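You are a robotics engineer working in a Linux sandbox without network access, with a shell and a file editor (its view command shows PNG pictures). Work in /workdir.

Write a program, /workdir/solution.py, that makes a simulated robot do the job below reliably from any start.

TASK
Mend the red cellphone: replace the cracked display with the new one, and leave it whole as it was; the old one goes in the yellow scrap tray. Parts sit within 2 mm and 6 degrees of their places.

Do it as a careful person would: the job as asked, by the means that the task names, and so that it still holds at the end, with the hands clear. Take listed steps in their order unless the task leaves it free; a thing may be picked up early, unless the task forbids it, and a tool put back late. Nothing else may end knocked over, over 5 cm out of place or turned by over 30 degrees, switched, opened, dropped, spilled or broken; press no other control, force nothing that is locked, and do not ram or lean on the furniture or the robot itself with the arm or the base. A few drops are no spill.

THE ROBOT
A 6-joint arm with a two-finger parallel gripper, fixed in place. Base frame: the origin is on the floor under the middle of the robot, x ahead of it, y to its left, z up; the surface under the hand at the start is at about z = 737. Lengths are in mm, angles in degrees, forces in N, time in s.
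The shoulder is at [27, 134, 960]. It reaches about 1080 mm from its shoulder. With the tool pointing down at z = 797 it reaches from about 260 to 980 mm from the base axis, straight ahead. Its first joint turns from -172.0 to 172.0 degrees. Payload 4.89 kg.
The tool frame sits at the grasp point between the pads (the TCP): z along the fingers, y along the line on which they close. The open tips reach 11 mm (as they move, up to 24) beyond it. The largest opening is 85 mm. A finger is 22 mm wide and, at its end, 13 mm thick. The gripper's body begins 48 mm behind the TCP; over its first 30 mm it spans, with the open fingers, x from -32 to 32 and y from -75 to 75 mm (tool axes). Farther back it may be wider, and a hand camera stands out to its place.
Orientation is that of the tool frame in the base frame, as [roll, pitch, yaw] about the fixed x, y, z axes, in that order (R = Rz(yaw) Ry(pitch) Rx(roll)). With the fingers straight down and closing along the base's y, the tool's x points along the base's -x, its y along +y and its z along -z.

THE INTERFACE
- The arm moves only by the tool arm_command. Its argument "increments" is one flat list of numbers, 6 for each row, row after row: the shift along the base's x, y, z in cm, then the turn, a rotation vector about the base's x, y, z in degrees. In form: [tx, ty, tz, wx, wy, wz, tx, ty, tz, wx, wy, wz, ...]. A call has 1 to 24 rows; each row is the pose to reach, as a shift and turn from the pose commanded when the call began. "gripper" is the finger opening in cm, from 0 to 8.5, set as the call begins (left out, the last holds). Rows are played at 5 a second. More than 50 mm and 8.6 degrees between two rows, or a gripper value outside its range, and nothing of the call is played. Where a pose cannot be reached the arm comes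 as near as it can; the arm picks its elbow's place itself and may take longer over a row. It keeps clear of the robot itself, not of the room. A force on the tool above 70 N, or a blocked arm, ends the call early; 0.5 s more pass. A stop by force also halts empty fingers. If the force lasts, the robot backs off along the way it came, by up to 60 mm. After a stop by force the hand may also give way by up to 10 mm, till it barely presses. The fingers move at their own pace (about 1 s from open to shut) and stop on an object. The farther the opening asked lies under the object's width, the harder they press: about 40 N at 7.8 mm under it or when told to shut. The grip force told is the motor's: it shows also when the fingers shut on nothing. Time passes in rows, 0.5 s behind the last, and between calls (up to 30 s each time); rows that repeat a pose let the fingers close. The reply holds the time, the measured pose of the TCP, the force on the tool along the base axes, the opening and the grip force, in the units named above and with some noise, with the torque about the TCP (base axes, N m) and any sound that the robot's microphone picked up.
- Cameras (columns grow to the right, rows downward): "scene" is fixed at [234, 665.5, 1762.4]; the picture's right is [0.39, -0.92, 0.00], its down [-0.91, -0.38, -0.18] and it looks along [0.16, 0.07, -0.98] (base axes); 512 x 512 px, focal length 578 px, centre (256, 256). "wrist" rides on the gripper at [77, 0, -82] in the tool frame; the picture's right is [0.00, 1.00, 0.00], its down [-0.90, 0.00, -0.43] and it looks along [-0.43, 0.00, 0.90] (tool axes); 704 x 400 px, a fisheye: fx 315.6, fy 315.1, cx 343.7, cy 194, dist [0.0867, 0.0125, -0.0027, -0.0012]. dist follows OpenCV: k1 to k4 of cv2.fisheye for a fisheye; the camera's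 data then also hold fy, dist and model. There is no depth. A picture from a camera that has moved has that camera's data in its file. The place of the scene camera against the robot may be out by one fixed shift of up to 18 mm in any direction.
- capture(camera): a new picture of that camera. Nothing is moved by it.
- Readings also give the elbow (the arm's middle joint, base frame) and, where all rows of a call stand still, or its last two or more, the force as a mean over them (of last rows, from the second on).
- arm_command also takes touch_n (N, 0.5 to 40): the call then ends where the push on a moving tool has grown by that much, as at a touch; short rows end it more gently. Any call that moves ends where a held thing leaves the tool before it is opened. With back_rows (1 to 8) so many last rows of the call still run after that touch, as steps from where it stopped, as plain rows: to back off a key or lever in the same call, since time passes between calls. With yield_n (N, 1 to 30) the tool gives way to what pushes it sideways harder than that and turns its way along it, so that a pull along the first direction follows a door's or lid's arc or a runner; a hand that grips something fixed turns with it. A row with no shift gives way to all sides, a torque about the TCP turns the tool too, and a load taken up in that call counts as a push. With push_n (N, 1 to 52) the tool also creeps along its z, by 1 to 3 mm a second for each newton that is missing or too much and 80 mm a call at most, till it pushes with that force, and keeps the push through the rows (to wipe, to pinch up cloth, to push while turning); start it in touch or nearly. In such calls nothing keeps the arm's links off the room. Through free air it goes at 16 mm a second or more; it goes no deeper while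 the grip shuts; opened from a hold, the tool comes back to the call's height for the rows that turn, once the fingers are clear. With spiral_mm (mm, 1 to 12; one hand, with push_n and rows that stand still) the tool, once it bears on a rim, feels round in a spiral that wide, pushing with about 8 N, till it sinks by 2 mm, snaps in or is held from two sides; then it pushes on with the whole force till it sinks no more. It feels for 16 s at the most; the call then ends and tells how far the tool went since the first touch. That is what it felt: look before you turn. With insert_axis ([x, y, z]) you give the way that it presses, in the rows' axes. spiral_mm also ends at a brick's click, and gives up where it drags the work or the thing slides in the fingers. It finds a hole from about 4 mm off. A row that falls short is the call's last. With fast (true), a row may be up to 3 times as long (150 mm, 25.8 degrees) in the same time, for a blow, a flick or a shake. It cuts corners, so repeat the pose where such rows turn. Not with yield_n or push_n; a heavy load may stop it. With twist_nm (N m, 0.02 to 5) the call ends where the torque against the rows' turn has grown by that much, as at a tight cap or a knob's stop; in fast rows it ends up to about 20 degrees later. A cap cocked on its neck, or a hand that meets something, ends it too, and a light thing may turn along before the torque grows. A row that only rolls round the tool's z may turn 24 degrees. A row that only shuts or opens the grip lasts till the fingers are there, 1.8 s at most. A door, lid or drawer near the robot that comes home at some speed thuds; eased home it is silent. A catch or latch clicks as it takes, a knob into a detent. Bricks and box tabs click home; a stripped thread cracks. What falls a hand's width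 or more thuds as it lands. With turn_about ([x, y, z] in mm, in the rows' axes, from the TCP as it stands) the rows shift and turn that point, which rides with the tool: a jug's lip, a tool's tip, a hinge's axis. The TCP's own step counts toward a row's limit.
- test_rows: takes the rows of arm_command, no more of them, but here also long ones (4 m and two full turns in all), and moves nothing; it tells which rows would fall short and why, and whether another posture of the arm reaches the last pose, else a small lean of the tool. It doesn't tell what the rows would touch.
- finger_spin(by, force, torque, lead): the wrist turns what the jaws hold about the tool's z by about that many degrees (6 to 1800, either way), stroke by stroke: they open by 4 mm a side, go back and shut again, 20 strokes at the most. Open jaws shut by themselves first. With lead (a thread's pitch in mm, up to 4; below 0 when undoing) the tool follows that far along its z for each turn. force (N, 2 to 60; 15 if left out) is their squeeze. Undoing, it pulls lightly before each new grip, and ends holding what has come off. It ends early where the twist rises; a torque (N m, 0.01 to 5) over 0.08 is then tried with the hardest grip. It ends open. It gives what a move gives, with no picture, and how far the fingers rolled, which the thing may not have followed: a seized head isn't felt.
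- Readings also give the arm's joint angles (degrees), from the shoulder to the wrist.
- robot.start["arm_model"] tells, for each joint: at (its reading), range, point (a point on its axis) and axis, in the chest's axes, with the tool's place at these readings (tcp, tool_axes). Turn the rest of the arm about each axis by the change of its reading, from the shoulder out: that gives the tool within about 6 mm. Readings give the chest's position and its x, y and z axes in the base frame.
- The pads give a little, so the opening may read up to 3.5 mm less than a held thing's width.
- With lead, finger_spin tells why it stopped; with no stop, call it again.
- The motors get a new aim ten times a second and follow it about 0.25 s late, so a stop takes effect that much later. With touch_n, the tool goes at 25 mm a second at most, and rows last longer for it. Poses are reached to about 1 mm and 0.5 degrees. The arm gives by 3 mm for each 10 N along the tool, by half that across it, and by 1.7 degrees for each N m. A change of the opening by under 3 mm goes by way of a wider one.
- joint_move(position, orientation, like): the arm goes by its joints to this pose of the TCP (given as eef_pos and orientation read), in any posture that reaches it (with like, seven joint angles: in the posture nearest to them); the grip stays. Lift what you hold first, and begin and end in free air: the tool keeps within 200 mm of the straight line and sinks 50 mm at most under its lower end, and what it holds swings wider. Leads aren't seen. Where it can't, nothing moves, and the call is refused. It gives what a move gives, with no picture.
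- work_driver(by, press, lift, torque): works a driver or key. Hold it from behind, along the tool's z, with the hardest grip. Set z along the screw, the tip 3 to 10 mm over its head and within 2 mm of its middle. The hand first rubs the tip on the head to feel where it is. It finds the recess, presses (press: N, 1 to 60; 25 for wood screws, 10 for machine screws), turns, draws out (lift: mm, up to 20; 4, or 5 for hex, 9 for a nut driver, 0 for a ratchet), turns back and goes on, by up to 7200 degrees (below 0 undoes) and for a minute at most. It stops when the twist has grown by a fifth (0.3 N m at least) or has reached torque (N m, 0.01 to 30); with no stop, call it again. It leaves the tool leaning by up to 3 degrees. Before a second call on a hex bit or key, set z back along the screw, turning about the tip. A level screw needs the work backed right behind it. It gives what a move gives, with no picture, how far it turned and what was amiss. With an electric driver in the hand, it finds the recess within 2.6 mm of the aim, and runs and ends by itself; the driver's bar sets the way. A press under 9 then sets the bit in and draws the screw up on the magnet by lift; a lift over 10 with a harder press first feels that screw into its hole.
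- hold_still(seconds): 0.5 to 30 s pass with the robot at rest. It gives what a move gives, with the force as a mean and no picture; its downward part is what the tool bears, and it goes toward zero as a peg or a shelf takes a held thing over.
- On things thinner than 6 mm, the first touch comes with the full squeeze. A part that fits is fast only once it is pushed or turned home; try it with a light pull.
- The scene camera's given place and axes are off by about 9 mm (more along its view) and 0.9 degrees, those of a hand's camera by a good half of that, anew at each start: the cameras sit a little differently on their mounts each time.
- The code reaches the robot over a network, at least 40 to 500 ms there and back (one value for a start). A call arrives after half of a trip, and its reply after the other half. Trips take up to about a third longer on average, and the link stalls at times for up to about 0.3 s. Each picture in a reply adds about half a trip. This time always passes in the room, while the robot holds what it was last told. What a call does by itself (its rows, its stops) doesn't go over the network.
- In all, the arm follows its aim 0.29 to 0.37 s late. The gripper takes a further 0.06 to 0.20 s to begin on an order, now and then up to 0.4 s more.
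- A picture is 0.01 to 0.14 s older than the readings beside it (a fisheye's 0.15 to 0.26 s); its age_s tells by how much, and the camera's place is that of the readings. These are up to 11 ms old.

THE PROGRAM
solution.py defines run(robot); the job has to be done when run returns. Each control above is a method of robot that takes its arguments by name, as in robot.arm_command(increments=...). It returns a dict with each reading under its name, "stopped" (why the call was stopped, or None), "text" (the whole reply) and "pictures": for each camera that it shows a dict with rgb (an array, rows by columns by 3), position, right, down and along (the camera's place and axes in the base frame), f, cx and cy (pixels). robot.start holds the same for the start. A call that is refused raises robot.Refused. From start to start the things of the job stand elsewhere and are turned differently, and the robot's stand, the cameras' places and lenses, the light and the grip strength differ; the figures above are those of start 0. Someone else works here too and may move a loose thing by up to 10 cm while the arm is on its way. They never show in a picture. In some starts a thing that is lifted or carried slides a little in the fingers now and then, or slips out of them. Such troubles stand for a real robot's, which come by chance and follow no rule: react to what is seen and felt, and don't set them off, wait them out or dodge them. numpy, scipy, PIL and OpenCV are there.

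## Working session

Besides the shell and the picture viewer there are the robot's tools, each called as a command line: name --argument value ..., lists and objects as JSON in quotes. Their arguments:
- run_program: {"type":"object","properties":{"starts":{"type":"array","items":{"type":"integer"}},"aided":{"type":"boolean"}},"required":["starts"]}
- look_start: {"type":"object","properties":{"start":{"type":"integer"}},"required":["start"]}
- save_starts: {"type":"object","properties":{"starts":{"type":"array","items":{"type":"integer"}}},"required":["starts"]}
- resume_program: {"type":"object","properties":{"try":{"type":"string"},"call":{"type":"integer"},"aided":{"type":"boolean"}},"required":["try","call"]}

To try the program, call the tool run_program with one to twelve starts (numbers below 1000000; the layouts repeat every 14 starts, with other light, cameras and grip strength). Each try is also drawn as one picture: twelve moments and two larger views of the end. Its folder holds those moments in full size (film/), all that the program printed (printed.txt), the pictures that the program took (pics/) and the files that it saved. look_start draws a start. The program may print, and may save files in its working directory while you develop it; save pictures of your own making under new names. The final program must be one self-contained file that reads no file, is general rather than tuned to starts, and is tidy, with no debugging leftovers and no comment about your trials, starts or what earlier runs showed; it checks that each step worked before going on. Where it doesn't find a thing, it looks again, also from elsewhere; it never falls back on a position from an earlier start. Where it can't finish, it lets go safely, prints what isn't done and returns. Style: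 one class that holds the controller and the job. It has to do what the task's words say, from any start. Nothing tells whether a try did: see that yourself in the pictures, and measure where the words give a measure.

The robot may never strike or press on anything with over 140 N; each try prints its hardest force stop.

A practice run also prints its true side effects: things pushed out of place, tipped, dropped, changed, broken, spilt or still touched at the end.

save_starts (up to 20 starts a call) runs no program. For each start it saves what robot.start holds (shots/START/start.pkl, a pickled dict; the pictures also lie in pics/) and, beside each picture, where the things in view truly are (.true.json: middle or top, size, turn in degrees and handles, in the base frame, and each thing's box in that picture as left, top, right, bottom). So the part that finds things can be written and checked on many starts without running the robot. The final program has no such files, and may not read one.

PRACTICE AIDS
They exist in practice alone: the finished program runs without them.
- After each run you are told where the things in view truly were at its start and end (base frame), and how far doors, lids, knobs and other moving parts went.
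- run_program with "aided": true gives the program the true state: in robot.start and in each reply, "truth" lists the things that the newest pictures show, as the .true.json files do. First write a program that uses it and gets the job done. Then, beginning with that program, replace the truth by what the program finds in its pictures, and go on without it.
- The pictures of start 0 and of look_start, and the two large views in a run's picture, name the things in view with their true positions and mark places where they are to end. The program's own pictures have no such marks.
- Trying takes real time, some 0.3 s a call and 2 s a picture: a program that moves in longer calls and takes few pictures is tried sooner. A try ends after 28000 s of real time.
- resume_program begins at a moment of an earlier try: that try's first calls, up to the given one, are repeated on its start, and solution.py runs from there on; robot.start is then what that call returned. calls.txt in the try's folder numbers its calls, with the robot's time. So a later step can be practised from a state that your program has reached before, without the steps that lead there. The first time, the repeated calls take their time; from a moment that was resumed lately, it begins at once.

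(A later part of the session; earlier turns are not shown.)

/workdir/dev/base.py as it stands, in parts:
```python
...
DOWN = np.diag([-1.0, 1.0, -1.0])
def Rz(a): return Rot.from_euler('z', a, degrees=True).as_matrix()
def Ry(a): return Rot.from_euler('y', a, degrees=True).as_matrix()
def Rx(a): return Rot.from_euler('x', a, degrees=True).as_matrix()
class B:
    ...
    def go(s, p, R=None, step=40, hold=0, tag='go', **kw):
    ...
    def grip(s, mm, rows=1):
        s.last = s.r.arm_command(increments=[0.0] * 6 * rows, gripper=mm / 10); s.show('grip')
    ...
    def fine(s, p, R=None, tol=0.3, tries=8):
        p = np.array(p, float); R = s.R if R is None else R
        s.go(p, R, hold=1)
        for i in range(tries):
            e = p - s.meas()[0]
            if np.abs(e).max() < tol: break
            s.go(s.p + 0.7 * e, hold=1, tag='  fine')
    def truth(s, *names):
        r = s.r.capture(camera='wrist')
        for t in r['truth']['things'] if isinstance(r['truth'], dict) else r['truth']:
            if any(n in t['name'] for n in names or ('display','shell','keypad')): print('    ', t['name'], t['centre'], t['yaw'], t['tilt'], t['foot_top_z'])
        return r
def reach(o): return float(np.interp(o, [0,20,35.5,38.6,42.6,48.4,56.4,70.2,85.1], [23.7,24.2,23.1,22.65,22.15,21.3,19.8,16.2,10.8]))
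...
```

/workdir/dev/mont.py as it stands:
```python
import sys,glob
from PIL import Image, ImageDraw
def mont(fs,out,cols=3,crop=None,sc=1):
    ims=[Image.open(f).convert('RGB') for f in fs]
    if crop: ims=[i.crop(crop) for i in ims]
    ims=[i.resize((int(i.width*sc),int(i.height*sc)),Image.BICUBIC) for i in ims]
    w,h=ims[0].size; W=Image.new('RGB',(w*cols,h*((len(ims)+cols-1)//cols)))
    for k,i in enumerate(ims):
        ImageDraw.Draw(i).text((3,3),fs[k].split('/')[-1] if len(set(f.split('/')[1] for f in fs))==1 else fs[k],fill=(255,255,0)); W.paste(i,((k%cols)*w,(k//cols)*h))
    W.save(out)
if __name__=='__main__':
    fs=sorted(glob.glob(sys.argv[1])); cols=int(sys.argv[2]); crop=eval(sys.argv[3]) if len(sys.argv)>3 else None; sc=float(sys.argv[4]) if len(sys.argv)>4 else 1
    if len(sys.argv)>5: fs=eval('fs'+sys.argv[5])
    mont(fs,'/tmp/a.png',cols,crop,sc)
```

```bash
cd /workdir; cat runs/010_start0/printed.txt | cut -c1-190;  python3 dev/mont.py 'runs/010_start0/pics/*wrist.png' 3 '(220,100,470,350)' 2.4 '[-5:]'; cat runs/010_start0/calls.txt | tail -2
```

```text
go t 194.2 p [376.2, 700.0, 786.8] o [180.0, 0.1, 179.9] F [0.9, -0.6, 0.3] T [-0.01, 0.0, 0.02] open 38.4 18.6 stop   
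go t 196.2 p [375.7, 701.0, 784.3] o [-179.9, 0.1, 179.9] F [0.7, 0.1, -0.7] T [-0.03, 0.01, 0.01] open 38.4 18.5 stop stopped in row 8: the force on the tool changed by as much a  
    e [-0.1  0.7  2.5]
go t 197.7 p [374.6, 701.4, 784.2] o [-179.9, 0.1, 179.9] F [1.2, -0.7, 2.7] T [-0.07, 0.03, 0.02] open 38.4 18.7 stop   [1.32, -1.05, 2.55]
    e [-1.2  1.1  2.4]
go t 199.2 p [374.9, 700.8, 784.3] o [-179.9, 0.0, 179.9] F [-0.8, 0.3, 2.3] T [-0.04, 0.03, -0.02] open 38.4 18.6 stop   [0.3, 0.08, 2.78]
    e [-0.9  0.5  2.5]
go t 200.8 p [374.9, 700.8, 784.3] o [-179.9, 0.0, 179.9] F [-0.6, 0.0, 3.1] T [-0.03, 0.05, -0.03] open 38.4 18.6 stop   [-0.34, 0.33, 2.87]
    e [-0.9  0.5  2.5]
go t 202.2 p [376.6, 699.5, 783.8] o [180.0, 0.1, 179.9] F [-1.1, 0.8, -0.1] T [-0.01, 0.0, 0.02] open 38.4 18.4 stop   [-0.82, 0.3, 0.76]
    e [ 0.8 -0.8  2. ]
go t 203.8 p [376.6, 700.1, 783.0] o [180.0, 0.1, 179.9] F [-0.4, 0.5, 0.6] T [0.0, 0.02, 0.0] open 38.4 18.7 stop   [-0.51, -0.02, 0.11]
    e [ 0.8 -0.2  1.2]
go t 205.2 p [376.5, 700.1, 783.0] o [180.0, 0.1, 179.9] F [-1.4, -0.5, -0.1] T [-0.02, 0.02, -0.02] open 38.4 18.8 stop   [-0.3, -0.18, -0.04]
    e [ 0.7 -0.2  1.2]
go t 206.8 p [376.4, 700.3, 782.5] o [180.0, 0.1, 179.9] F [-1.6, 0.9, 0.9] T [0.0, 0.03, -0.01] open 38.4 18.4 stop   [-0.27, 0.08, 0.79]
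    e [0.6 0.  0.7]
go t 208.4 p [375.9, 699.3, 781.7] o [179.9, 0.1, 179.9] F [-0.5, 1.1, 2.9] T [0.02, 0.02, 0.01] open 38.4 18.9 stop   [-0.1, 1.58, 2.57]
    e [ 0.1 -1.  -0.1]
go t 210.2 p [376.4, 699.7, 781.7] o [180.0, 0.0, 179.9] F [-2.1, -1.2, 4.8] T [-0.02, 0.05, 0.01] open 38.4 18.8 stop   [-1.58, -0.93, 4.3]
    e [ 0.6 -0.6 -0.1]
go t 211.9 p [376.4, 699.7, 781.7] o [180.0, 0.0, 179.9] F [-1.4, -1.3, 4.3] T [-0.01, -0.01, 0.01] open 38.4 18.5 stop   [-2.04, -1.03, 4.46]
    e [ 0.6 -0.6 -0.1]
go t 213.6 p [376.3, 699.7, 781.6] o [180.0, 0.1, 179.9] F [-0.1, -1.6, 5.8] T [-0.02, 0.06, 0.05] open 38.4 18.5 stop   [-1.32, -1.58, 6.14]
    e [ 0.5 -0.6 -0.2]
go t 215.3 p [376.3, 699.7, 781.6] o [180.0, 0.1, 179.9] F [-0.9, -1.5, 7.3] T [-0.05, 0.04, 0.0] open 38.4 18.4 stop   [-1.25, -1.97, 8.21]
    e [ 0.5 -0.6 -0.2]
go t 217.0 p [376.3, 699.7, 781.5] o [180.0, 0.1, 179.9] F [-1.8, -2.5, 12.9] T [-0.08, 0.01, 0.01] open 38.4 18.9 stop   [-2.18, -2.8, 11.83]
    e [ 0.5 -0.6 -0.3]
go t 218.7 p [376.3, 699.7, 781.4] o [180.0, 0.1, 179.9] F [-2.3, -3.2, 15.0] T [-0.12, 0.07, -0.02] open 38.4 18.5 stop   [-2.6, -3.36, 14.29]
    e [ 0.5 -0.6 -0.4]
go t 220.4 p [376.3, 699.7, 781.4] o [180.0, 0.1, 179.9] F [-2.6, -4.1, 16.3] T [-0.12, 0.08, 0.03] open 38.4 18.6 stop   [-2.95, -3.66, 16.21]
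    e [ 0.5 -0.6 -0.4]
     display bezel [376.0, 700.0, 761.0] -90.0 0 [759.0, 763.0]
go t 222.2 p [376.3, 699.8, 781.5] o [-179.9, 0.1, 179.9] F [-1.8, -6.3, 13.3] T [-0.09, 0.04, 0.02] open 38.4 18.3 stop   [-1.7, -5.5, 12.9]
grip t 224.1 p [376.4, 699.9, 780.5] o [180.0, 0.1, 179.9] F [0.1, 0.8, 0.4] T [0.01, 0.04, 0.0] open 44.8 0.1 stop   [-0.19, 0.08, 0.34]
go t 225.2 p [372.1, 700.6, 804.3] o [180.0, 0.1, 179.9] F [0.5, 0.2, -0.4] T [-0.03, 0.0, 0.0] open 44.8 0.1 stop   
     display bezel [376.0, 700.0, 761.0] -90.0 0 [759.0, 763.0]
go t 227.0 p [477.5, 780.5, 798.9] o [-179.9, 0.0, 179.9] F [-0.1, -1.0, -0.2] T [-0.02, 0.01, 0.0] open 54.8 0.0 stop   
go t 228.1 p [478.2, 778.7, 764.8] o [180.0, 0.1, 179.9] F [-0.2, -0.1, -0.2] T [0.02, 0.0, 0.01] open 54.8 0.0 stop   
  fine t 229.2 p [478.7, 780.3, 763.9] o [180.0, 0.1, 179.9] F [0.4, 0.1, 0.5] T [-0.03, -0.04, -0.01] open 54.8 0.1 stop   
  fine t 230.3 p [480.9, 780.0, 763.9] o [180.0, 0.1, 179.9] F [0.2, -0.1, -0.7] T [0.01, -0.01, -0.04] open 54.8 0.1 stop   
  fine t 231.4 p [481.2, 779.8, 762.8] o [180.0, 0.1, 179.9] F [-0.7, -0.4, 0.3] T [-0.03, -0.02, 0.02] open 54.8 0.2 stop   
go t 233.8 p [481.2, 780.5, 757.0] o [180.0, 0.0, 179.9] F [0.0, 0.5, 0.4] T [0.01, -0.01, -0.03] open 54.8 0.0 stop stopped in row 9: the force on the tool changed by as much a  
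grip t 236.1 p [481.4, 780.0, 758.5] o [180.0, 0.0, 179.9] F [-0.4, 0.7, 3.2] T [-0.02, 0.04, -0.01] open 47.9 23.3 stop   [-0.22, 0.68, 2.34]
go t 238.8 p [480.6, 780.6, 803.2] o [180.0, 0.1, 179.9] F [0.5, -0.6, 0.1] T [0.01, 0.02, -0.01] open 47.9 23.3 stop   
     red front shell [479.0, 781.0, 785.0] -90.0 0 [782.0, 788.0]
go t 241.4 p [349.3, 699.2, 799.6] o [180.0, 0.0, 179.9] F [0.2, 0.2, 0.3] T [0.0, -0.02, 0.02] open 47.9 23.8 stop   
go t 242.5 p [351.8, 699.0, 784.8] o [180.0, 0.1, 179.9] F [0.1, -0.4, -0.6] T [0.0, 0.03, 0.01] open 47.9 23.3 stop   
  fine t 243.6 p [352.4, 700.3, 784.7] o [180.0, 0.1, 179.9] F [0.3, 0.1, -1.0] T [0.01, 0.01, -0.01] open 47.9 23.4 stop   
  fine t 244.7 p [351.4, 699.8, 786.1] o [180.0, 0.1, 179.9] F [-0.2, 0.4, 0.1] T [0.02, 0.01, 0.0] open 47.9 24.1 stop   
  fine t 245.8 p [351.4, 699.8, 786.0] o [180.0, 0.0, 179.9] F [-0.4, 0.7, -0.1] T [0.0, -0.03, -0.01] open 47.9 23.6 stop   
go t 248.2 p [351.2, 700.4, 781.3] o [-180.0, 0.4, 179.9] F [2.0, -1.7, -0.3] T [-0.04, -0.19, 0.02] open 47.9 23.5 stop stopped in row 9: the force on the tool changed by as much a snap 
    e [-0.2  0.4  0.8]
go t 249.9 p [351.4, 700.2, 781.1] o [-180.0, 0.4, 179.9] F [3.3, 1.1, -0.1] T [0.02, -0.14, 0.02] open 47.9 23.4 stop   [4.02, 1.17, -0.99]
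    e [0.  0.2 0.6]
go t 251.6 p [351.4, 700.2, 781.1] o [-180.0, 0.4, 179.9] F [4.3, -1.0, 0.3] T [-0.06, -0.15, -0.02] open 47.9 23.1 stop   [3.5, -1.19, -0.2]
    e [0.  0.2 0.6]
go t 253.3 p [351.4, 700.3, 781.1] o [-179.9, 0.3, 179.9] F [1.3, -3.3, 5.0] T [-0.06, -0.1, -0.01] open 47.9 23.8 stop   [0.4, -3.0, 4.41]
    e [0.  0.3 0.6]
go t 255.0 p [351.4, 700.2, 781.1] o [-180.0, 0.4, 179.9] F [2.3, -2.6, 6.5] T [-0.05, -0.08, 0.04] open 47.9 23.6 stop   [2.58, -3.13, 6.25]
    e [0.  0.2 0.6]
go t 256.7 p [351.3, 700.2, 781.1] o [-180.0, 0.4, 179.8] F [2.2, -3.5, 6.5] T [-0.07, -0.1, 0.0] open 47.9 23.1 stop   [2.65, -3.18, 5.97]
    e [-0.1  0.2  0.6]
go t 258.4 p [351.3, 700.2, 781.1] o [-180.0, 0.4, 179.8] F [2.4, -3.7, 7.7] T [-0.11, -0.11, -0.02] open 47.9 23.6 stop   [2.44, -3.46, 8.12]
    e [-0.1  0.2  0.6]
go t 260.1 p [351.3, 700.2, 781.1] o [-180.0, 0.4, 179.8] F [1.6, -2.9, 9.6] T [-0.11, -0.09, -0.03] open 47.9 23.2 stop   [2.03, -3.22, 9.95]
    e [-0.1  0.2  0.6]
go t 261.8 p [351.3, 700.3, 781.1] o [-180.0, 0.4, 179.8] F [2.3, -5.3, 13.8] T [-0.12, -0.07, 0.02] open 47.9 23.9 stop   [1.58, -5.15, 13.96]
    e [-0.1  0.3  0.6]
go t 263.5 p [351.4, 700.3, 781.0] o [-179.9, 0.3, 179.9] F [-1.1, -7.4, 16.4] T [-0.18, -0.03, -0.02] open 47.9 23.9 stop   [-0.99, -7.14, 16.34]
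    e [0.  0.3 0.5]
go t 265.2 p [351.3, 700.3, 781.0] o [-179.9, 0.3, 179.8] F [1.0, -6.3, 16.2] T [-0.16, -0.02, 0.0] open 47.9 23.4 stop   [1.35, -5.84, 15.6]
    e [-0.1  0.3  0.5]
     red front shell [350.0, 700.0, 762.0] -90.0 0 [759.0, 765.0]
go t 267.2 p [351.3, 700.3, 781.0] o [-179.9, 0.3, 179.8] F [1.9, -4.6, 11.9] T [-0.13, -0.02, 0.03] open 47.9 23.6 stop   [1.41, -4.91, 12.47]
     red front shell [350.0, 700.0, 762.0] -90.0 0 [759.0, 765.0]
179 267.2 s arm_command
180 267.2 s capture
```

View /tmp/a.png

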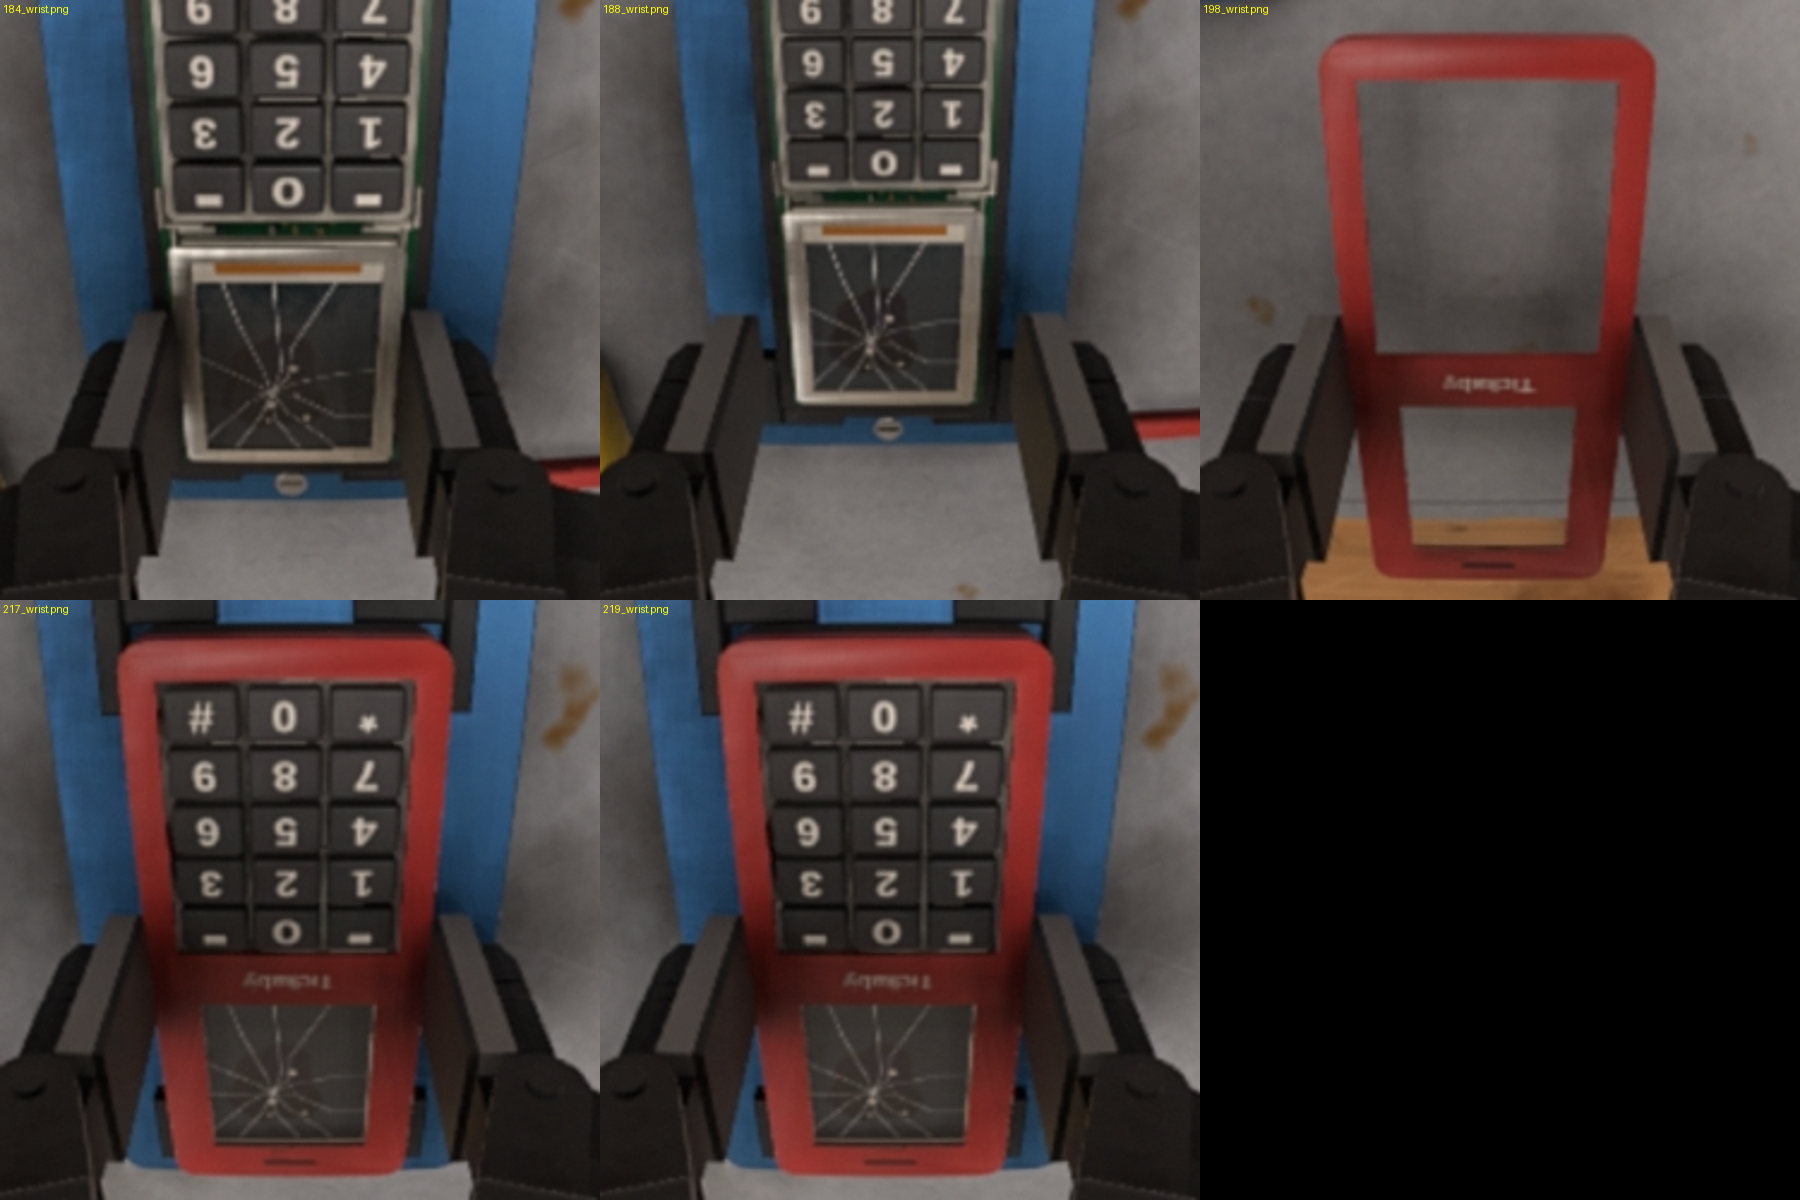

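```bash
cd /workdir; grep -n " 20[0-9]\.\| 22[0-9]\." runs/010_start0/calls.txt; cat dev/base.py > solution.py; cat >> solution.py <<'EOF'
def run(robot):
    b = B(robot)
    b.go(b.p+[0,0,-0.5],hold=3); b.truth('bezel')
    for i in range(8):
        b.go(b.p+[-0.5,0,0],hold=3)
        if 'heard' in b.last: print(b.last['text']);break
    b.truth('bezel')
    for i in range(6):
        b.go(b.p+[0,0,1],hold=3)
    b.truth('bezel')
EOF
```

```text
135:135 200.8 s arm_command
136:136 202.2 s arm_command
137:137 203.8 s arm_command
138:138 205.2 s arm_command
139:139 206.8 s arm_command
140:140 208.4 s arm_command
147:147 220.4 s arm_command
148:148 220.4 s capture
149:149 222.2 s arm_command
150:150 224.1 s arm_command
151:151 225.2 s arm_command
152:152 225.2 s capture
153:153 227.0 s arm_command
154:154 228.1 s arm_command
155:155 229.2 s arm_command
```

resume_program --try "runs/010_start0" --call 140 --aided true

```text
start 0: the program ran to its end; ended at 231 s after 18 calls; force stops 0; side effects: kp bezel is still touched; picture: runs/011_start0/film.png
truly, at the start (base frame, mm): keypad middle [323.0, 700.0, 762.0], turned -90.0 degrees; new display middle [278.0, 832.0, 743.0], turned -77.0 degrees; cellphone body middle [350.0, 700.0, 756.0], turned -90.0 degrees; display bezel middle [375.0, 700.0, 761.0], turned -90.0 degrees; red front shell middle [350.0, 700.0, 762.0], turned -90.0 degrees; cracked display middle [375.0, 700.0, 761.0], turned -90.0 degrees; scrap top [452.0, 572.0, 741.0], turned -85.0 degrees; orange cloth middle [349.0, 309.0, 749.0]; yellow neck ring middle [552.0, 193.0, 740.0], turned -90.0 degrees; mist pump middle [555.0, 115.0, 749.0], turned 174.0 degrees; pink cloth middle [534.0, 363.0, 752.0];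 purple bottle middle [552.0, 25.0, 787.0], turned -90.0 degrees; leaflet middle [724.0, 25.0, 868.0], turned -90.0 degrees
truly, at the end (base frame, mm): keypad middle [323.0, 700.0, 762.0], turned -90.0 degrees; new display middle [278.0, 832.0, 743.0], turned -77.0 degrees; cellphone body middle [350.0, 700.0, 756.0], turned -90.0 degrees; display bezel middle [371.0, 700.0, 765.0], turned -90.0 degrees; red front shell middle [480.0, 780.0, 740.0], turned -90.0 degrees; cracked display middle [375.0, 700.0, 761.0], turned -90.0 degrees; scrap top [452.0, 572.0, 741.0], turned -85.0 degrees; yellow scrap tray middle [452.0, 572.0, 749.0], turned -85.0 degrees; pink cloth middle [534.0, 363.0, 752.0]; leaflet middle [765.0, 693.0, 868.0], turned -91.0 degrees; orange cloth middle [349.0, 309.0, 749.0]
go t 209.9 p [376.5, 699.7, 781.5] o [180.0, 0.0, 179.9] F [-1.0, -1.6, 4.9] T [-0.02, 0.05, -0.03] open 38.2 18.7 stop   [-1.96, -1.07, 4.74]
     display bezel [376.0, 700.0, 761.0] -90.0 0 [759.0, 763.0]
go t 211.5 p [376.4, 699.7, 781.6] o [180.0, 0.1, 179.9] F [-0.7, 0.0, 3.3] T [-0.03, 0.01, 0.02] open 38.2 18.7 stop   [-0.61, -0.18, 2.46]
go t 213.0 p [375.9, 699.4, 781.6] o [180.0, 0.1, 179.9] F [1.2, 0.9, 2.9] T [0.01, 0.01, 0.03] open 38.2 18.6 stop   [1.14, 0.45, 2.36]
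go t 214.6 p [375.4, 699.1, 781.7] o [180.0, 0.1, 179.9] F [0.9, 0.6, 2.6] T [0.01, -0.03, -0.01] open 38.2 18.8 stop   [1.16, 0.57, 2.63]
go t 216.1 p [375.4, 699.1, 781.7] o [180.0, 0.1, 179.9] F [0.8, 0.9, 3.1] T [0.01, -0.06, 0.0] open 38.2 18.9 stop   [1.3, 0.63, 2.41]
go t 217.6 p [374.9, 699.3, 781.7] o [-180.0, 0.2, 179.9] F [2.3, -1.1, 5.3] T [-0.03, -0.03, 0.01] open 38.2 18.8 stop   [1.79, -1.05, 4.55]
go t 219.1 p [374.9, 699.4, 781.7] o [-180.0, 0.2, 179.9] F [2.2, -1.4, 3.7] T [-0.03, -0.02, 0.02] open 38.2 18.6 stop   [1.92, -0.76, 4.64]
go t 220.6 p [374.6, 699.5, 781.6] o [-180.0, 0.2, 179.9] F [2.3, -0.6, 4.1] T [0.0, -0.04, 0.0] open 38.2 18.3 stop   [1.62, -1.03, 4.41]
go t 222.1 p [372.8, 699.8, 781.7] o [-180.0, 0.2, 179.9] F [2.0, -0.5, 4.8] T [-0.01, -0.01, -0.01] open 38.2 18.6 stop   [1.47, -0.52, 4.38]
     display bezel [372.0, 700.0, 761.0] -90.0 0 [759.0, 763.0]
go t 223.7 p [372.2, 700.1, 781.6] o [-180.0, 0.2, 179.9] F [2.5, -0.4, 3.2] T [-0.02, -0.05, 0.0] open 38.2 18.9 stop   [2.28, -0.8, 3.01]
go t 225.2 p [372.2, 699.8, 781.7] o [-180.0, 0.2, 179.9] F [3.0, 1.1, 1.0] T [0.0, -0.05, -0.02] open 38.2 18.5 stop   [3.27, 1.33, 0.61]
go t 226.7 p [372.2, 699.5, 782.7] o [-180.0, 0.1, 179.9] F [0.7, 0.9, -0.7] T [-0.01, -0.02, 0.03] open 38.2 19.3 stop   [1.13, -0.15, -0.95]
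go t 228.2 p [371.0, 699.3, 784.3] o [-180.0, 0.1, 179.9] F [-1.0, 0.5, -0.7] T [-0.01, -0.01, 0.04] open 38.2 18.9 stop   [-0.05, -0.02, -0.03]
go t 229.7 p [371.7, 699.5, 785.0] o [-180.0, 0.1, 179.9] F [-1.2, 0.1, -1.2] T [0.0, 0.03, -0.02] open 38.2 18.5 stop   [-0.03, 0.11, 0.01]
go t 231.2 p [371.7, 699.5, 785.0] o [-180.0, 0.1, 179.9] F [0.1, -0.5, -0.3] T [-0.01, 0.0, -0.03] open 38.2 19.0 stop   [-0.12, -0.1, 0.04]
     display bezel [371.0, 700.0, 765.0] -90.0 0 [763.0, 767.0]
```

```bash
cd /workdir; cat runs/011_start0/printed.txt | cut -c1-190
```

```text
go t 209.9 p [376.5, 699.7, 781.5] o [180.0, 0.0, 179.9] F [-1.0, -1.6, 4.9] T [-0.02, 0.05, -0.03] open 38.2 18.7 stop   [-1.96, -1.07, 4.74]
     display bezel [376.0, 700.0, 761.0] -90.0 0 [759.0, 763.0]
go t 211.5 p [376.4, 699.7, 781.6] o [180.0, 0.1, 179.9] F [-0.7, 0.0, 3.3] T [-0.03, 0.01, 0.02] open 38.2 18.7 stop   [-0.61, -0.18, 2.46]
go t 213.0 p [375.9, 699.4, 781.6] o [180.0, 0.1, 179.9] F [1.2, 0.9, 2.9] T [0.01, 0.01, 0.03] open 38.2 18.6 stop   [1.14, 0.45, 2.36]
go t 214.6 p [375.4, 699.1, 781.7] o [180.0, 0.1, 179.9] F [0.9, 0.6, 2.6] T [0.01, -0.03, -0.01] open 38.2 18.8 stop   [1.16, 0.57, 2.63]
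go t 216.1 p [375.4, 699.1, 781.7] o [180.0, 0.1, 179.9] F [0.8, 0.9, 3.1] T [0.01, -0.06, 0.0] open 38.2 18.9 stop   [1.3, 0.63, 2.41]
go t 217.6 p [374.9, 699.3, 781.7] o [-180.0, 0.2, 179.9] F [2.3, -1.1, 5.3] T [-0.03, -0.03, 0.01] open 38.2 18.8 stop   [1.79, -1.05, 4.55]
go t 219.1 p [374.9, 699.4, 781.7] o [-180.0, 0.2, 179.9] F [2.2, -1.4, 3.7] T [-0.03, -0.02, 0.02] open 38.2 18.6 stop   [1.92, -0.76, 4.64]
go t 220.6 p [374.6, 699.5, 781.6] o [-180.0, 0.2, 179.9] F [2.3, -0.6, 4.1] T [0.0, -0.04, 0.0] open 38.2 18.3 stop   [1.62, -1.03, 4.41]
go t 222.1 p [372.8, 699.8, 781.7] o [-180.0, 0.2, 179.9] F [2.0, -0.5, 4.8] T [-0.01, -0.01, -0.01] open 38.2 18.6 stop   [1.47, -0.52, 4.38]
     display bezel [372.0, 700.0, 761.0] -90.0 0 [759.0, 763.0]
go t 223.7 p [372.2, 700.1, 781.6] o [-180.0, 0.2, 179.9] F [2.5, -0.4, 3.2] T [-0.02, -0.05, 0.0] open 38.2 18.9 stop   [2.28, -0.8, 3.01]
go t 225.2 p [372.2, 699.8, 781.7] o [-180.0, 0.2, 179.9] F [3.0, 1.1, 1.0] T [0.0, -0.05, -0.02] open 38.2 18.5 stop   [3.27, 1.33, 0.61]
go t 226.7 p [372.2, 699.5, 782.7] o [-180.0, 0.1, 179.9] F [0.7, 0.9, -0.7] T [-0.01, -0.02, 0.03] open 38.2 19.3 stop   [1.13, -0.15, -0.95]
go t 228.2 p [371.0, 699.3, 784.3] o [-180.0, 0.1, 179.9] F [-1.0, 0.5, -0.7] T [-0.01, -0.01, 0.04] open 38.2 18.9 stop   [-0.05, -0.02, -0.03]
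go t 229.7 p [371.7, 699.5, 785.0] o [-180.0, 0.1, 179.9] F [-1.2, 0.1, -1.2] T [0.0, 0.03, -0.02] open 38.2 18.5 stop   [-0.03, 0.11, 0.01]
go t 231.2 p [371.7, 699.5, 785.0] o [-180.0, 0.1, 179.9] F [0.1, -0.5, -0.3] T [-0.01, 0.0, -0.03] open 38.2 19.0 stop   [-0.12, -0.1, 0.04]
     display bezel [371.0, 700.0, 765.0] -90.0 0 [763.0, 767.0]
```

```bash
cd /workdir; tail -18 runs/011_start0/calls.txt | head -7; cat dev/base.py > solution.py; cat >> solution.py <<'EOF'
def run(robot):
    b = B(robot)
    b.grip(44,2)
    b.go(b.p+[0,0,12],step=4,hold=1); b.truth('bezel')
    b.grip(29,1)
    b.fine([375,700,790],tol=0.7,tries=3)
    b.go(b.p+[0,0,-9],step=0.7,touch_n=2)
    for i in range(9):
        b.go(b.p+[0,0,-1],hold=3)
        if 'heard' in b.last: print(b.last['text']);break
    b.truth('bezel')
    b.go(b.p+[0,0,16],step=4,hold=1); b.truth('bezel')
    b.grip(42,1)
    b.fine([375,700,786],tol=0.7,tries=3)
    b.go(b.p+[0,0,-9],step=0.7,touch_n=2)
    b.grip(34,3)
    for i in range(6):
        b.go(b.p+[0,0,0.7],hold=3)
    b.truth('bezel')
EOF
```

```text
141 209.9 s arm_command
142 210.0 s capture
143 211.5 s arm_command
144 213.0 s arm_command
145 214.6 s arm_command
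146 216.1 s arm_command
147 217.6 s arm_command
```

resume_program --try "runs/011_start0" --call 145 --aided true

```text
start 0: the program ran to its end; ended at 256 s after 32 calls; force stops 0; side effects: kp bezel is still touched; picture: runs/012_start0/film.png
truly, at the start (base frame, mm): keypad middle [323.0, 700.0, 762.0], turned -90.0 degrees; new display middle [278.0, 832.0, 743.0], turned -77.0 degrees; cellphone body middle [350.0, 700.0, 756.0], turned -90.0 degrees; display bezel middle [375.0, 700.0, 761.0], turned -90.0 degrees; red front shell middle [350.0, 700.0, 762.0], turned -90.0 degrees; cracked display middle [375.0, 700.0, 761.0], turned -90.0 degrees; scrap top [452.0, 572.0, 741.0], turned -85.0 degrees; orange cloth middle [349.0, 309.0, 749.0]; yellow neck ring middle [552.0, 193.0, 740.0], turned -90.0 degrees; mist pump middle [555.0, 115.0, 749.0], turned 174.0 degrees; pink cloth middle [534.0, 363.0, 752.0]; purple bottle middle [552.0, 25.0, 787.0], turned -90.0 degrees; leaflet middle [724.0, 25.0, 868.0], turned -90.0 degrees
truly, at the end (base frame, mm): keypad middle [323.0, 700.0, 762.0], turned -90.0 degrees; new display middle [278.0, 832.0, 743.0], turned -77.0 degrees; cellphone body middle [350.0, 700.0, 756.0], turned -90.0 degrees; display bezel middle [375.0, 700.0, 764.0], turned -90.0 degrees; red front shell middle [480.0, 780.0, 740.0], turned -90.0 degrees; cracked display middle [375.0, 700.0, 761.0], turned -90.0 degrees; scrap top [452.0, 572.0, 741.0], turned -85.0 degrees; yellow scrap tray middle [452.0, 572.0, 749.0], turned -85.0 degrees; pink cloth middle [534.0, 363.0, 752.0]; leaflet middle [765.0, 693.0, 868.0], turned -91.0 degrees; orange cloth middle [349.0, 309.0, 749.0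]
0.07, 0.05] open 29.1 1.6 stop   [-3.24, -2.66, 10.1]
go t 233.4 p [373.9, 699.7, 786.1] o [179.8, 0.1, 179.9] F [-1.3, 0.1, 11.7] T [-0.06, 0.07, -0.03] open 28.8 0.5 stop   [-1.76, -0.28, 10.74]
go t 234.9 p [373.9, 699.9, 786.0] o [179.9, 0.2, 179.9] F [-0.8, -1.6, 13.0] T [-0.08, -0.01, 0.0] open 29.3 1.6 stop   [-1.24, -1.9, 11.88]
go t 236.4 p [373.9, 700.2, 785.8] o [179.9, 0.0, 179.9] F [-5.0, -2.6, 16.1] T [-0.15, 0.15, -0.02] open 29.6 2.2 stop   [-4.36, -2.2, 16.18]
go t 237.9 p [373.9, 700.2, 785.8] o [179.9, 0.0, 179.9] F [-4.3, -2.4, 16.6] T [-0.11, 0.1, -0.02] open 29.6 2.0 stop   [-4.7, -2.04, 16.17]
     display bezel [375.0, 700.0, 761.0] -90.0 0 [759.0, 763.0]
go t 239.7 p [376.1, 699.6, 793.2] o [-180.0, 0.1, 179.9] F [0.3, 0.2, 0.3] T [0.02, 0.02, -0.02] open 28.5 0.1 stop   
     display bezel [375.0, 700.0, 761.0] -90.0 0 [759.0, 763.0]
grip t 240.9 p [376.0, 699.7, 793.3] o [-180.0, 0.1, 179.9] F [0.2, -0.4, -0.7] T [-0.04, 0.02, 0.02] open 42.1 0.1 stop   [0.02, -0.02, 0.24]
go t 242.0 p [376.2, 699.9, 786.1] o [-180.0, 0.1, 179.9] F [-0.9, -0.2, -0.4] T [0.01, 0.0, -0.04] open 42.1 0.0 stop   
  fine t 243.1 p [375.1, 699.4, 786.1] o [-180.0, 0.1, 179.9] F [-0.8, -1.0, -0.2] T [0.01, -0.01, -0.01] open 42.1 0.0 stop   
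go t 245.7 p [374.0, 700.0, 781.3] o [-180.0, 0.1, 179.9] F [0.2, 0.5, -0.4] T [0.04, -0.03, 0.03] open 42.1 0.0 stop stopped in row 10: the force on the tool changed by as much   
grip t 247.4 p [374.4, 700.0, 781.8] o [-180.0, 0.1, 179.9] F [-0.4, 0.1, 2.3] T [0.01, 0.02, 0.0] open 38.4 18.7 stop   [-0.65, -0.76, 1.62]
go t 248.9 p [374.5, 700.0, 781.8] o [-180.0, 0.0, 179.9] F [-2.7, 1.4, -0.4] T [-0.03, 0.06, -0.02] open 38.4 18.9 stop   [-2.23, 1.51, 1.31]
go t 250.4 p [374.4, 699.9, 781.8] o [-180.0, 0.1, 179.9] F [-1.6, 2.7, 0.8] T [0.01, 0.0, -0.01] open 38.4 19.0 stop   [-1.13, 3.19, 0.42]
go t 251.9 p [374.5, 699.9, 782.6] o [-180.0, 0.1, 179.9] F [-0.1, 0.0, 0.5] T [0.01, 0.0, 0.02] open 38.4 19.5 stop  pop [0.15, 0.03, -0.04]
go t 253.4 p [374.4, 700.2, 783.9] o [-180.0, 0.1, 179.9] F [-0.3, -0.1, 0.9] T [-0.01, 0.01, 0.02] open 38.4 18.7 stop   [0.17, -0.02, -0.19]
go t 254.9 p [374.4, 700.0, 784.9] o [-180.0, 0.1, 179.9] F [-0.9, -1.2, -0.9] T [0.01, 0.02, 0.01] open 38.4 19.5 stop   [0.24, -0.04, 0.08]
go t 256.4 p [374.4, 700.0, 784.9] o [-180.0, 0.1, 179.9] F [0.1, 0.2, 0.2] T [0.02, 0.02, 0.0] open 38.4 19.2 stop   [0.11, -0.04, -0.2]
     display bezel [375.0, 700.0, 764.0] -90.0 0 [762.0, 766.0]
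```

```bash
cd /workdir; cat runs/012_start0/printed.txt | cut -c1-190
```

```text
grip t 215.8 p [374.8, 699.7, 781.0] o [180.0, 0.1, 179.9] F [0.1, -0.3, 1.1] T [0.0, 0.02, -0.02] open 44.0 0.5 stop   [0.41, -0.29, 1.1]
go t 217.3 p [374.2, 699.8, 791.6] o [180.0, 0.1, 179.9] F [0.2, 0.7, -0.1] T [0.01, -0.03, -0.03] open 44.0 0.0 stop   
     display bezel [375.0, 699.0, 761.0] -90.0 0 [759.0, 763.0]
grip t 218.8 p [374.2, 699.8, 791.6] o [180.0, 0.1, 179.9] F [0.0, -0.5, 0.0] T [-0.03, 0.0, -0.02] open 29.0 0.1 stop   [0.22, 0.19, 0.02]
go t 219.9 p [375.1, 700.8, 788.0] o [180.0, 0.1, 179.9] F [0.1, -0.1, 0.3] T [0.0, 0.0, -0.01] open 29.0 0.0 stop   
  fine t 221.0 p [374.2, 700.6, 789.2] o [180.0, 0.1, 179.9] F [-0.4, 0.0, -1.1] T [0.0, 0.02, -0.01] open 29.0 0.1 stop   
  fine t 222.1 p [374.4, 700.4, 790.1] o [180.0, 0.1, 179.9] F [0.4, -0.3, -0.1] T [0.01, 0.01, 0.01] open 29.0 0.1 stop   
go t 224.4 p [374.4, 700.0, 786.5] o [180.0, 0.1, 179.9] F [0.5, 0.2, 0.6] T [0.0, 0.01, 0.01] open 29.0 0.1 stop stopped in row 9: the force on the tool changed by as much a snap 
go t 225.9 p [374.5, 699.9, 786.5] o [180.0, 0.1, 179.9] F [-0.1, 0.3, -0.2] T [-0.02, 0.01, 0.01] open 29.0 0.1 stop   [-0.06, -0.14, 0.14]
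go t 227.4 p [373.9, 699.7, 786.4] o [180.0, 0.2, 179.9] F [1.1, 0.6, 3.1] T [0.0, -0.03, 0.0] open 29.0 0.3 stop   [0.74, 0.22, 2.53]
go t 228.9 p [373.9, 699.7, 786.3] o [180.0, 0.2, 179.9] F [0.6, 0.2, 3.9] T [0.01, 0.02, -0.01] open 29.0 0.5 stop   [0.2, -0.28, 4.54]
go t 230.4 p [374.0, 699.7, 786.1] o [179.9, 0.0, 179.9] F [-3.6, -0.4, 8.7] T [-0.03, 0.06, 0.0] open 29.0 0.1 stop   [-3.05, -0.45, 8.55]
go t 231.9 p [374.0, 700.0, 786.0] o [180.0, 0.0, 179.9] F [-3.3, -3.8, 10.4] T [-0.08, 0.07, 0.05] open 29.1 1.6 stop   [-3.24, -2.66, 10.1]
go t 233.4 p [373.9, 699.7, 786.1] o [179.8, 0.1, 179.9] F [-1.3, 0.1, 11.7] T [-0.06, 0.07, -0.03] open 28.8 0.5 stop   [-1.76, -0.28, 10.74]
go t 234.9 p [373.9, 699.9, 786.0] o [179.9, 0.2, 179.9] F [-0.8, -1.6, 13.0] T [-0.08, -0.01, 0.0] open 29.3 1.6 stop   [-1.24, -1.9, 11.88]
go t 236.4 p [373.9, 700.2, 785.8] o [179.9, 0.0, 179.9] F [-5.0, -2.6, 16.1] T [-0.15, 0.15, -0.02] open 29.6 2.2 stop   [-4.36, -2.2, 16.18]
go t 237.9 p [373.9, 700.2, 785.8] o [179.9, 0.0, 179.9] F [-4.3, -2.4, 16.6] T [-0.11, 0.1, -0.02] open 29.6 2.0 stop   [-4.7, -2.04, 16.17]
     display bezel [375.0, 700.0, 761.0] -90.0 0 [759.0, 763.0]
go t 239.7 p [376.1, 699.6, 793.2] o [-180.0, 0.1, 179.9] F [0.3, 0.2, 0.3] T [0.02, 0.02, -0.02] open 28.5 0.1 stop   
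     display bezel [375.0, 700.0, 761.0] -90.0 0 [759.0, 763.0]
grip t 240.9 p [376.0, 699.7, 793.3] o [-180.0, 0.1, 179.9] F [0.2, -0.4, -0.7] T [-0.04, 0.02, 0.02] open 42.1 0.1 stop   [0.02, -0.02, 0.24]
go t 242.0 p [376.2, 699.9, 786.1] o [-180.0, 0.1, 179.9] F [-0.9, -0.2, -0.4] T [0.01, 0.0, -0.04] open 42.1 0.0 stop   
  fine t 243.1 p [375.1, 699.4, 786.1] o [-180.0, 0.1, 179.9] F [-0.8, -1.0, -0.2] T [0.01, -0.01, -0.01] open 42.1 0.0 stop   
go t 245.7 p [374.0, 700.0, 781.3] o [-180.0, 0.1, 179.9] F [0.2, 0.5, -0.4] T [0.04, -0.03, 0.03] open 42.1 0.0 stop stopped in row 10: the force on the tool changed by as much   
grip t 247.4 p [374.4, 700.0, 781.8] o [-180.0, 0.1, 179.9] F [-0.4, 0.1, 2.3] T [0.01, 0.02, 0.0] open 38.4 18.7 stop   [-0.65, -0.76, 1.62]
go t 248.9 p [374.5, 700.0, 781.8] o [-180.0, 0.0, 179.9] F [-2.7, 1.4, -0.4] T [-0.03, 0.06, -0.02] open 38.4 18.9 stop   [-2.23, 1.51, 1.31]
go t 250.4 p [374.4, 699.9, 781.8] o [-180.0, 0.1, 179.9] F [-1.6, 2.7, 0.8] T [0.01, 0.0, -0.01] open 38.4 19.0 stop   [-1.13, 3.19, 0.42]
go t 251.9 p [374.5, 699.9, 782.6] o [-180.0, 0.1, 179.9] F [-0.1, 0.0, 0.5] T [0.01, 0.0, 0.02] open 38.4 19.5 stop  pop [0.15, 0.03, -0.04]
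go t 253.4 p [374.4, 700.2, 783.9] o [-180.0, 0.1, 179.9] F [-0.3, -0.1, 0.9] T [-0.01, 0.01, 0.02] open 38.4 18.7 stop   [0.17, -0.02, -0.19]
go t 254.9 p [374.4, 700.0, 784.9] o [-180.0, 0.1, 179.9] F [-0.9, -1.2, -0.9] T [0.01, 0.02, 0.01] open 38.4 19.5 stop   [0.24, -0.04, 0.08]
go t 256.4 p [374.4, 700.0, 784.9] o [-180.0, 0.1, 179.9] F [0.1, 0.2, 0.2] T [0.02, 0.02, 0.0] open 38.4 19.2 stop   [0.11, -0.04, -0.2]
     display bezel [375.0, 700.0, 764.0] -90.0 0 [762.0, 766.0]
```

```bash
cd /workdir; cat dev/base.py > solution.py; cat >> solution.py <<'EOF'
def run(robot):
    b = B(robot)
    T={t['name']:t for t in (robot.start['truth']['things'] if isinstance(robot.start['truth'],dict) else robot.start['truth'])}
    def snap(n):
        r=b.snap(n)
        for t in (r['truth']['things'] if isinstance(r['truth'],dict) else r['truth']):
            T[t['name']]=t
            if any(k in t['name'] for k in('display','shell')): print('    ',n, t['name'], t['centre'], t['yaw'], t['tilt'], t['foot_top_z'])
    def look(c,R,h,ahead,name,side=0):
        b.go(np.array(c)+R@[-ahead,side,-h],R,hold=2); snap(name)
    b.go([400,700,980], DOWN, hold=2); snap('survey')
    ph=[350,700,765]
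    look(ph,DOWN,70,20,'ph0')
    look(ph,Rz(60)@DOWN,60,25,'ph1')
    look(ph,Rz(-60)@DOWN,60,25,'ph2')
    look(ph,Ry(22)@DOWN,60,25,'ph3')
    look(ph,Rx(22)@DOWN,60,25,'ph4')
    c=T['new display']['centre']
    look(c,DOWN,70,30,'nd0',35)
    look(c,DOWN,55,15,'nd1',-35)
    b.go([350,700,810], DOWN, hold=1, gripper=5.6)
    b.fine([350,700,759.8+reach(48)],tol=0.6)
    b.grip(42,3); snap('sh_grip')
    b.go(b.p+[0,0,22],step=4,hold=2); snap('sh_hand0')
    b.go([465,770,795],step=20,hold=2); snap('sh_hand1')
    b.go([465,770,765],step=20,hold=1)
    b.go([465,770,750],step=1.5,touch_n=2)
    b.grip(56,2)
    look([465,770,740],DOWN,70,20,'sh_mat')
    look([375,700,762],DOWN,50,25,'bz_in')
    b.go([375,700,795], DOWN, hold=1, gripper=4.3)
    b.fine([375,700,786],tol=0.7,tries=4)
    b.go([*b.p[:2],775],step=1,touch_n=2)
    b.grip(34,3)
    b.go(b.p+[0,0,15],step=3,hold=2); snap('bz_hand0')
    spot=[250,600] if T['scrap']['top'][0]>390 else [470,660]
    b.go([*spot,795],step=20,hold=2); snap('bz_hand1')
    b.go([*spot,766],step=20,hold=2); snap('bz_hand2')
    b.go([*spot,750],step=1.5,touch_n=2)
    b.grip(48,2)
    b.go(b.p+[0,0,30])
    look([*spot,740],DOWN,55,25,'bz_mat0')
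    look([*spot,740],DOWN,55,15,'bz_mat1',35)
    look([375,700,762],DOWN,50,25,'cd_in')
    b.go([375,700,795], DOWN, hold=1, gripper=4.1)
    b.fine([375,700,786],tol=0.7,tries=4)
    b.go([*b.p[:2],775],step=1,touch_n=2)
    b.grip(30,3)
    b.go(b.p+[0,0,15],step=3,hold=2); snap('cd_hand0')
    t=T['scrap']['top']
    b.go([t[0]+20,t[1],810],step=20,hold=2); snap('tray')
    t=T['scrap']['top']
    b.go([t[0],t[1],795],step=20,hold=1)
    b.go([t[0],t[1],770],step=20,hold=1)
    b.go([t[0],t[1],755],step=1.5,touch_n=2)
    b.grip(42,2)
    b.go(b.p+[0,0,45])
    look(t,DOWN,80,25,'cd_tray')
    look([375,700,762],DOWN,50,25,'empty')
    b.go([400,700,980], DOWN, hold=2,gripper=8.5); snap('survey2')
EOF
```

```text
(no output)
```

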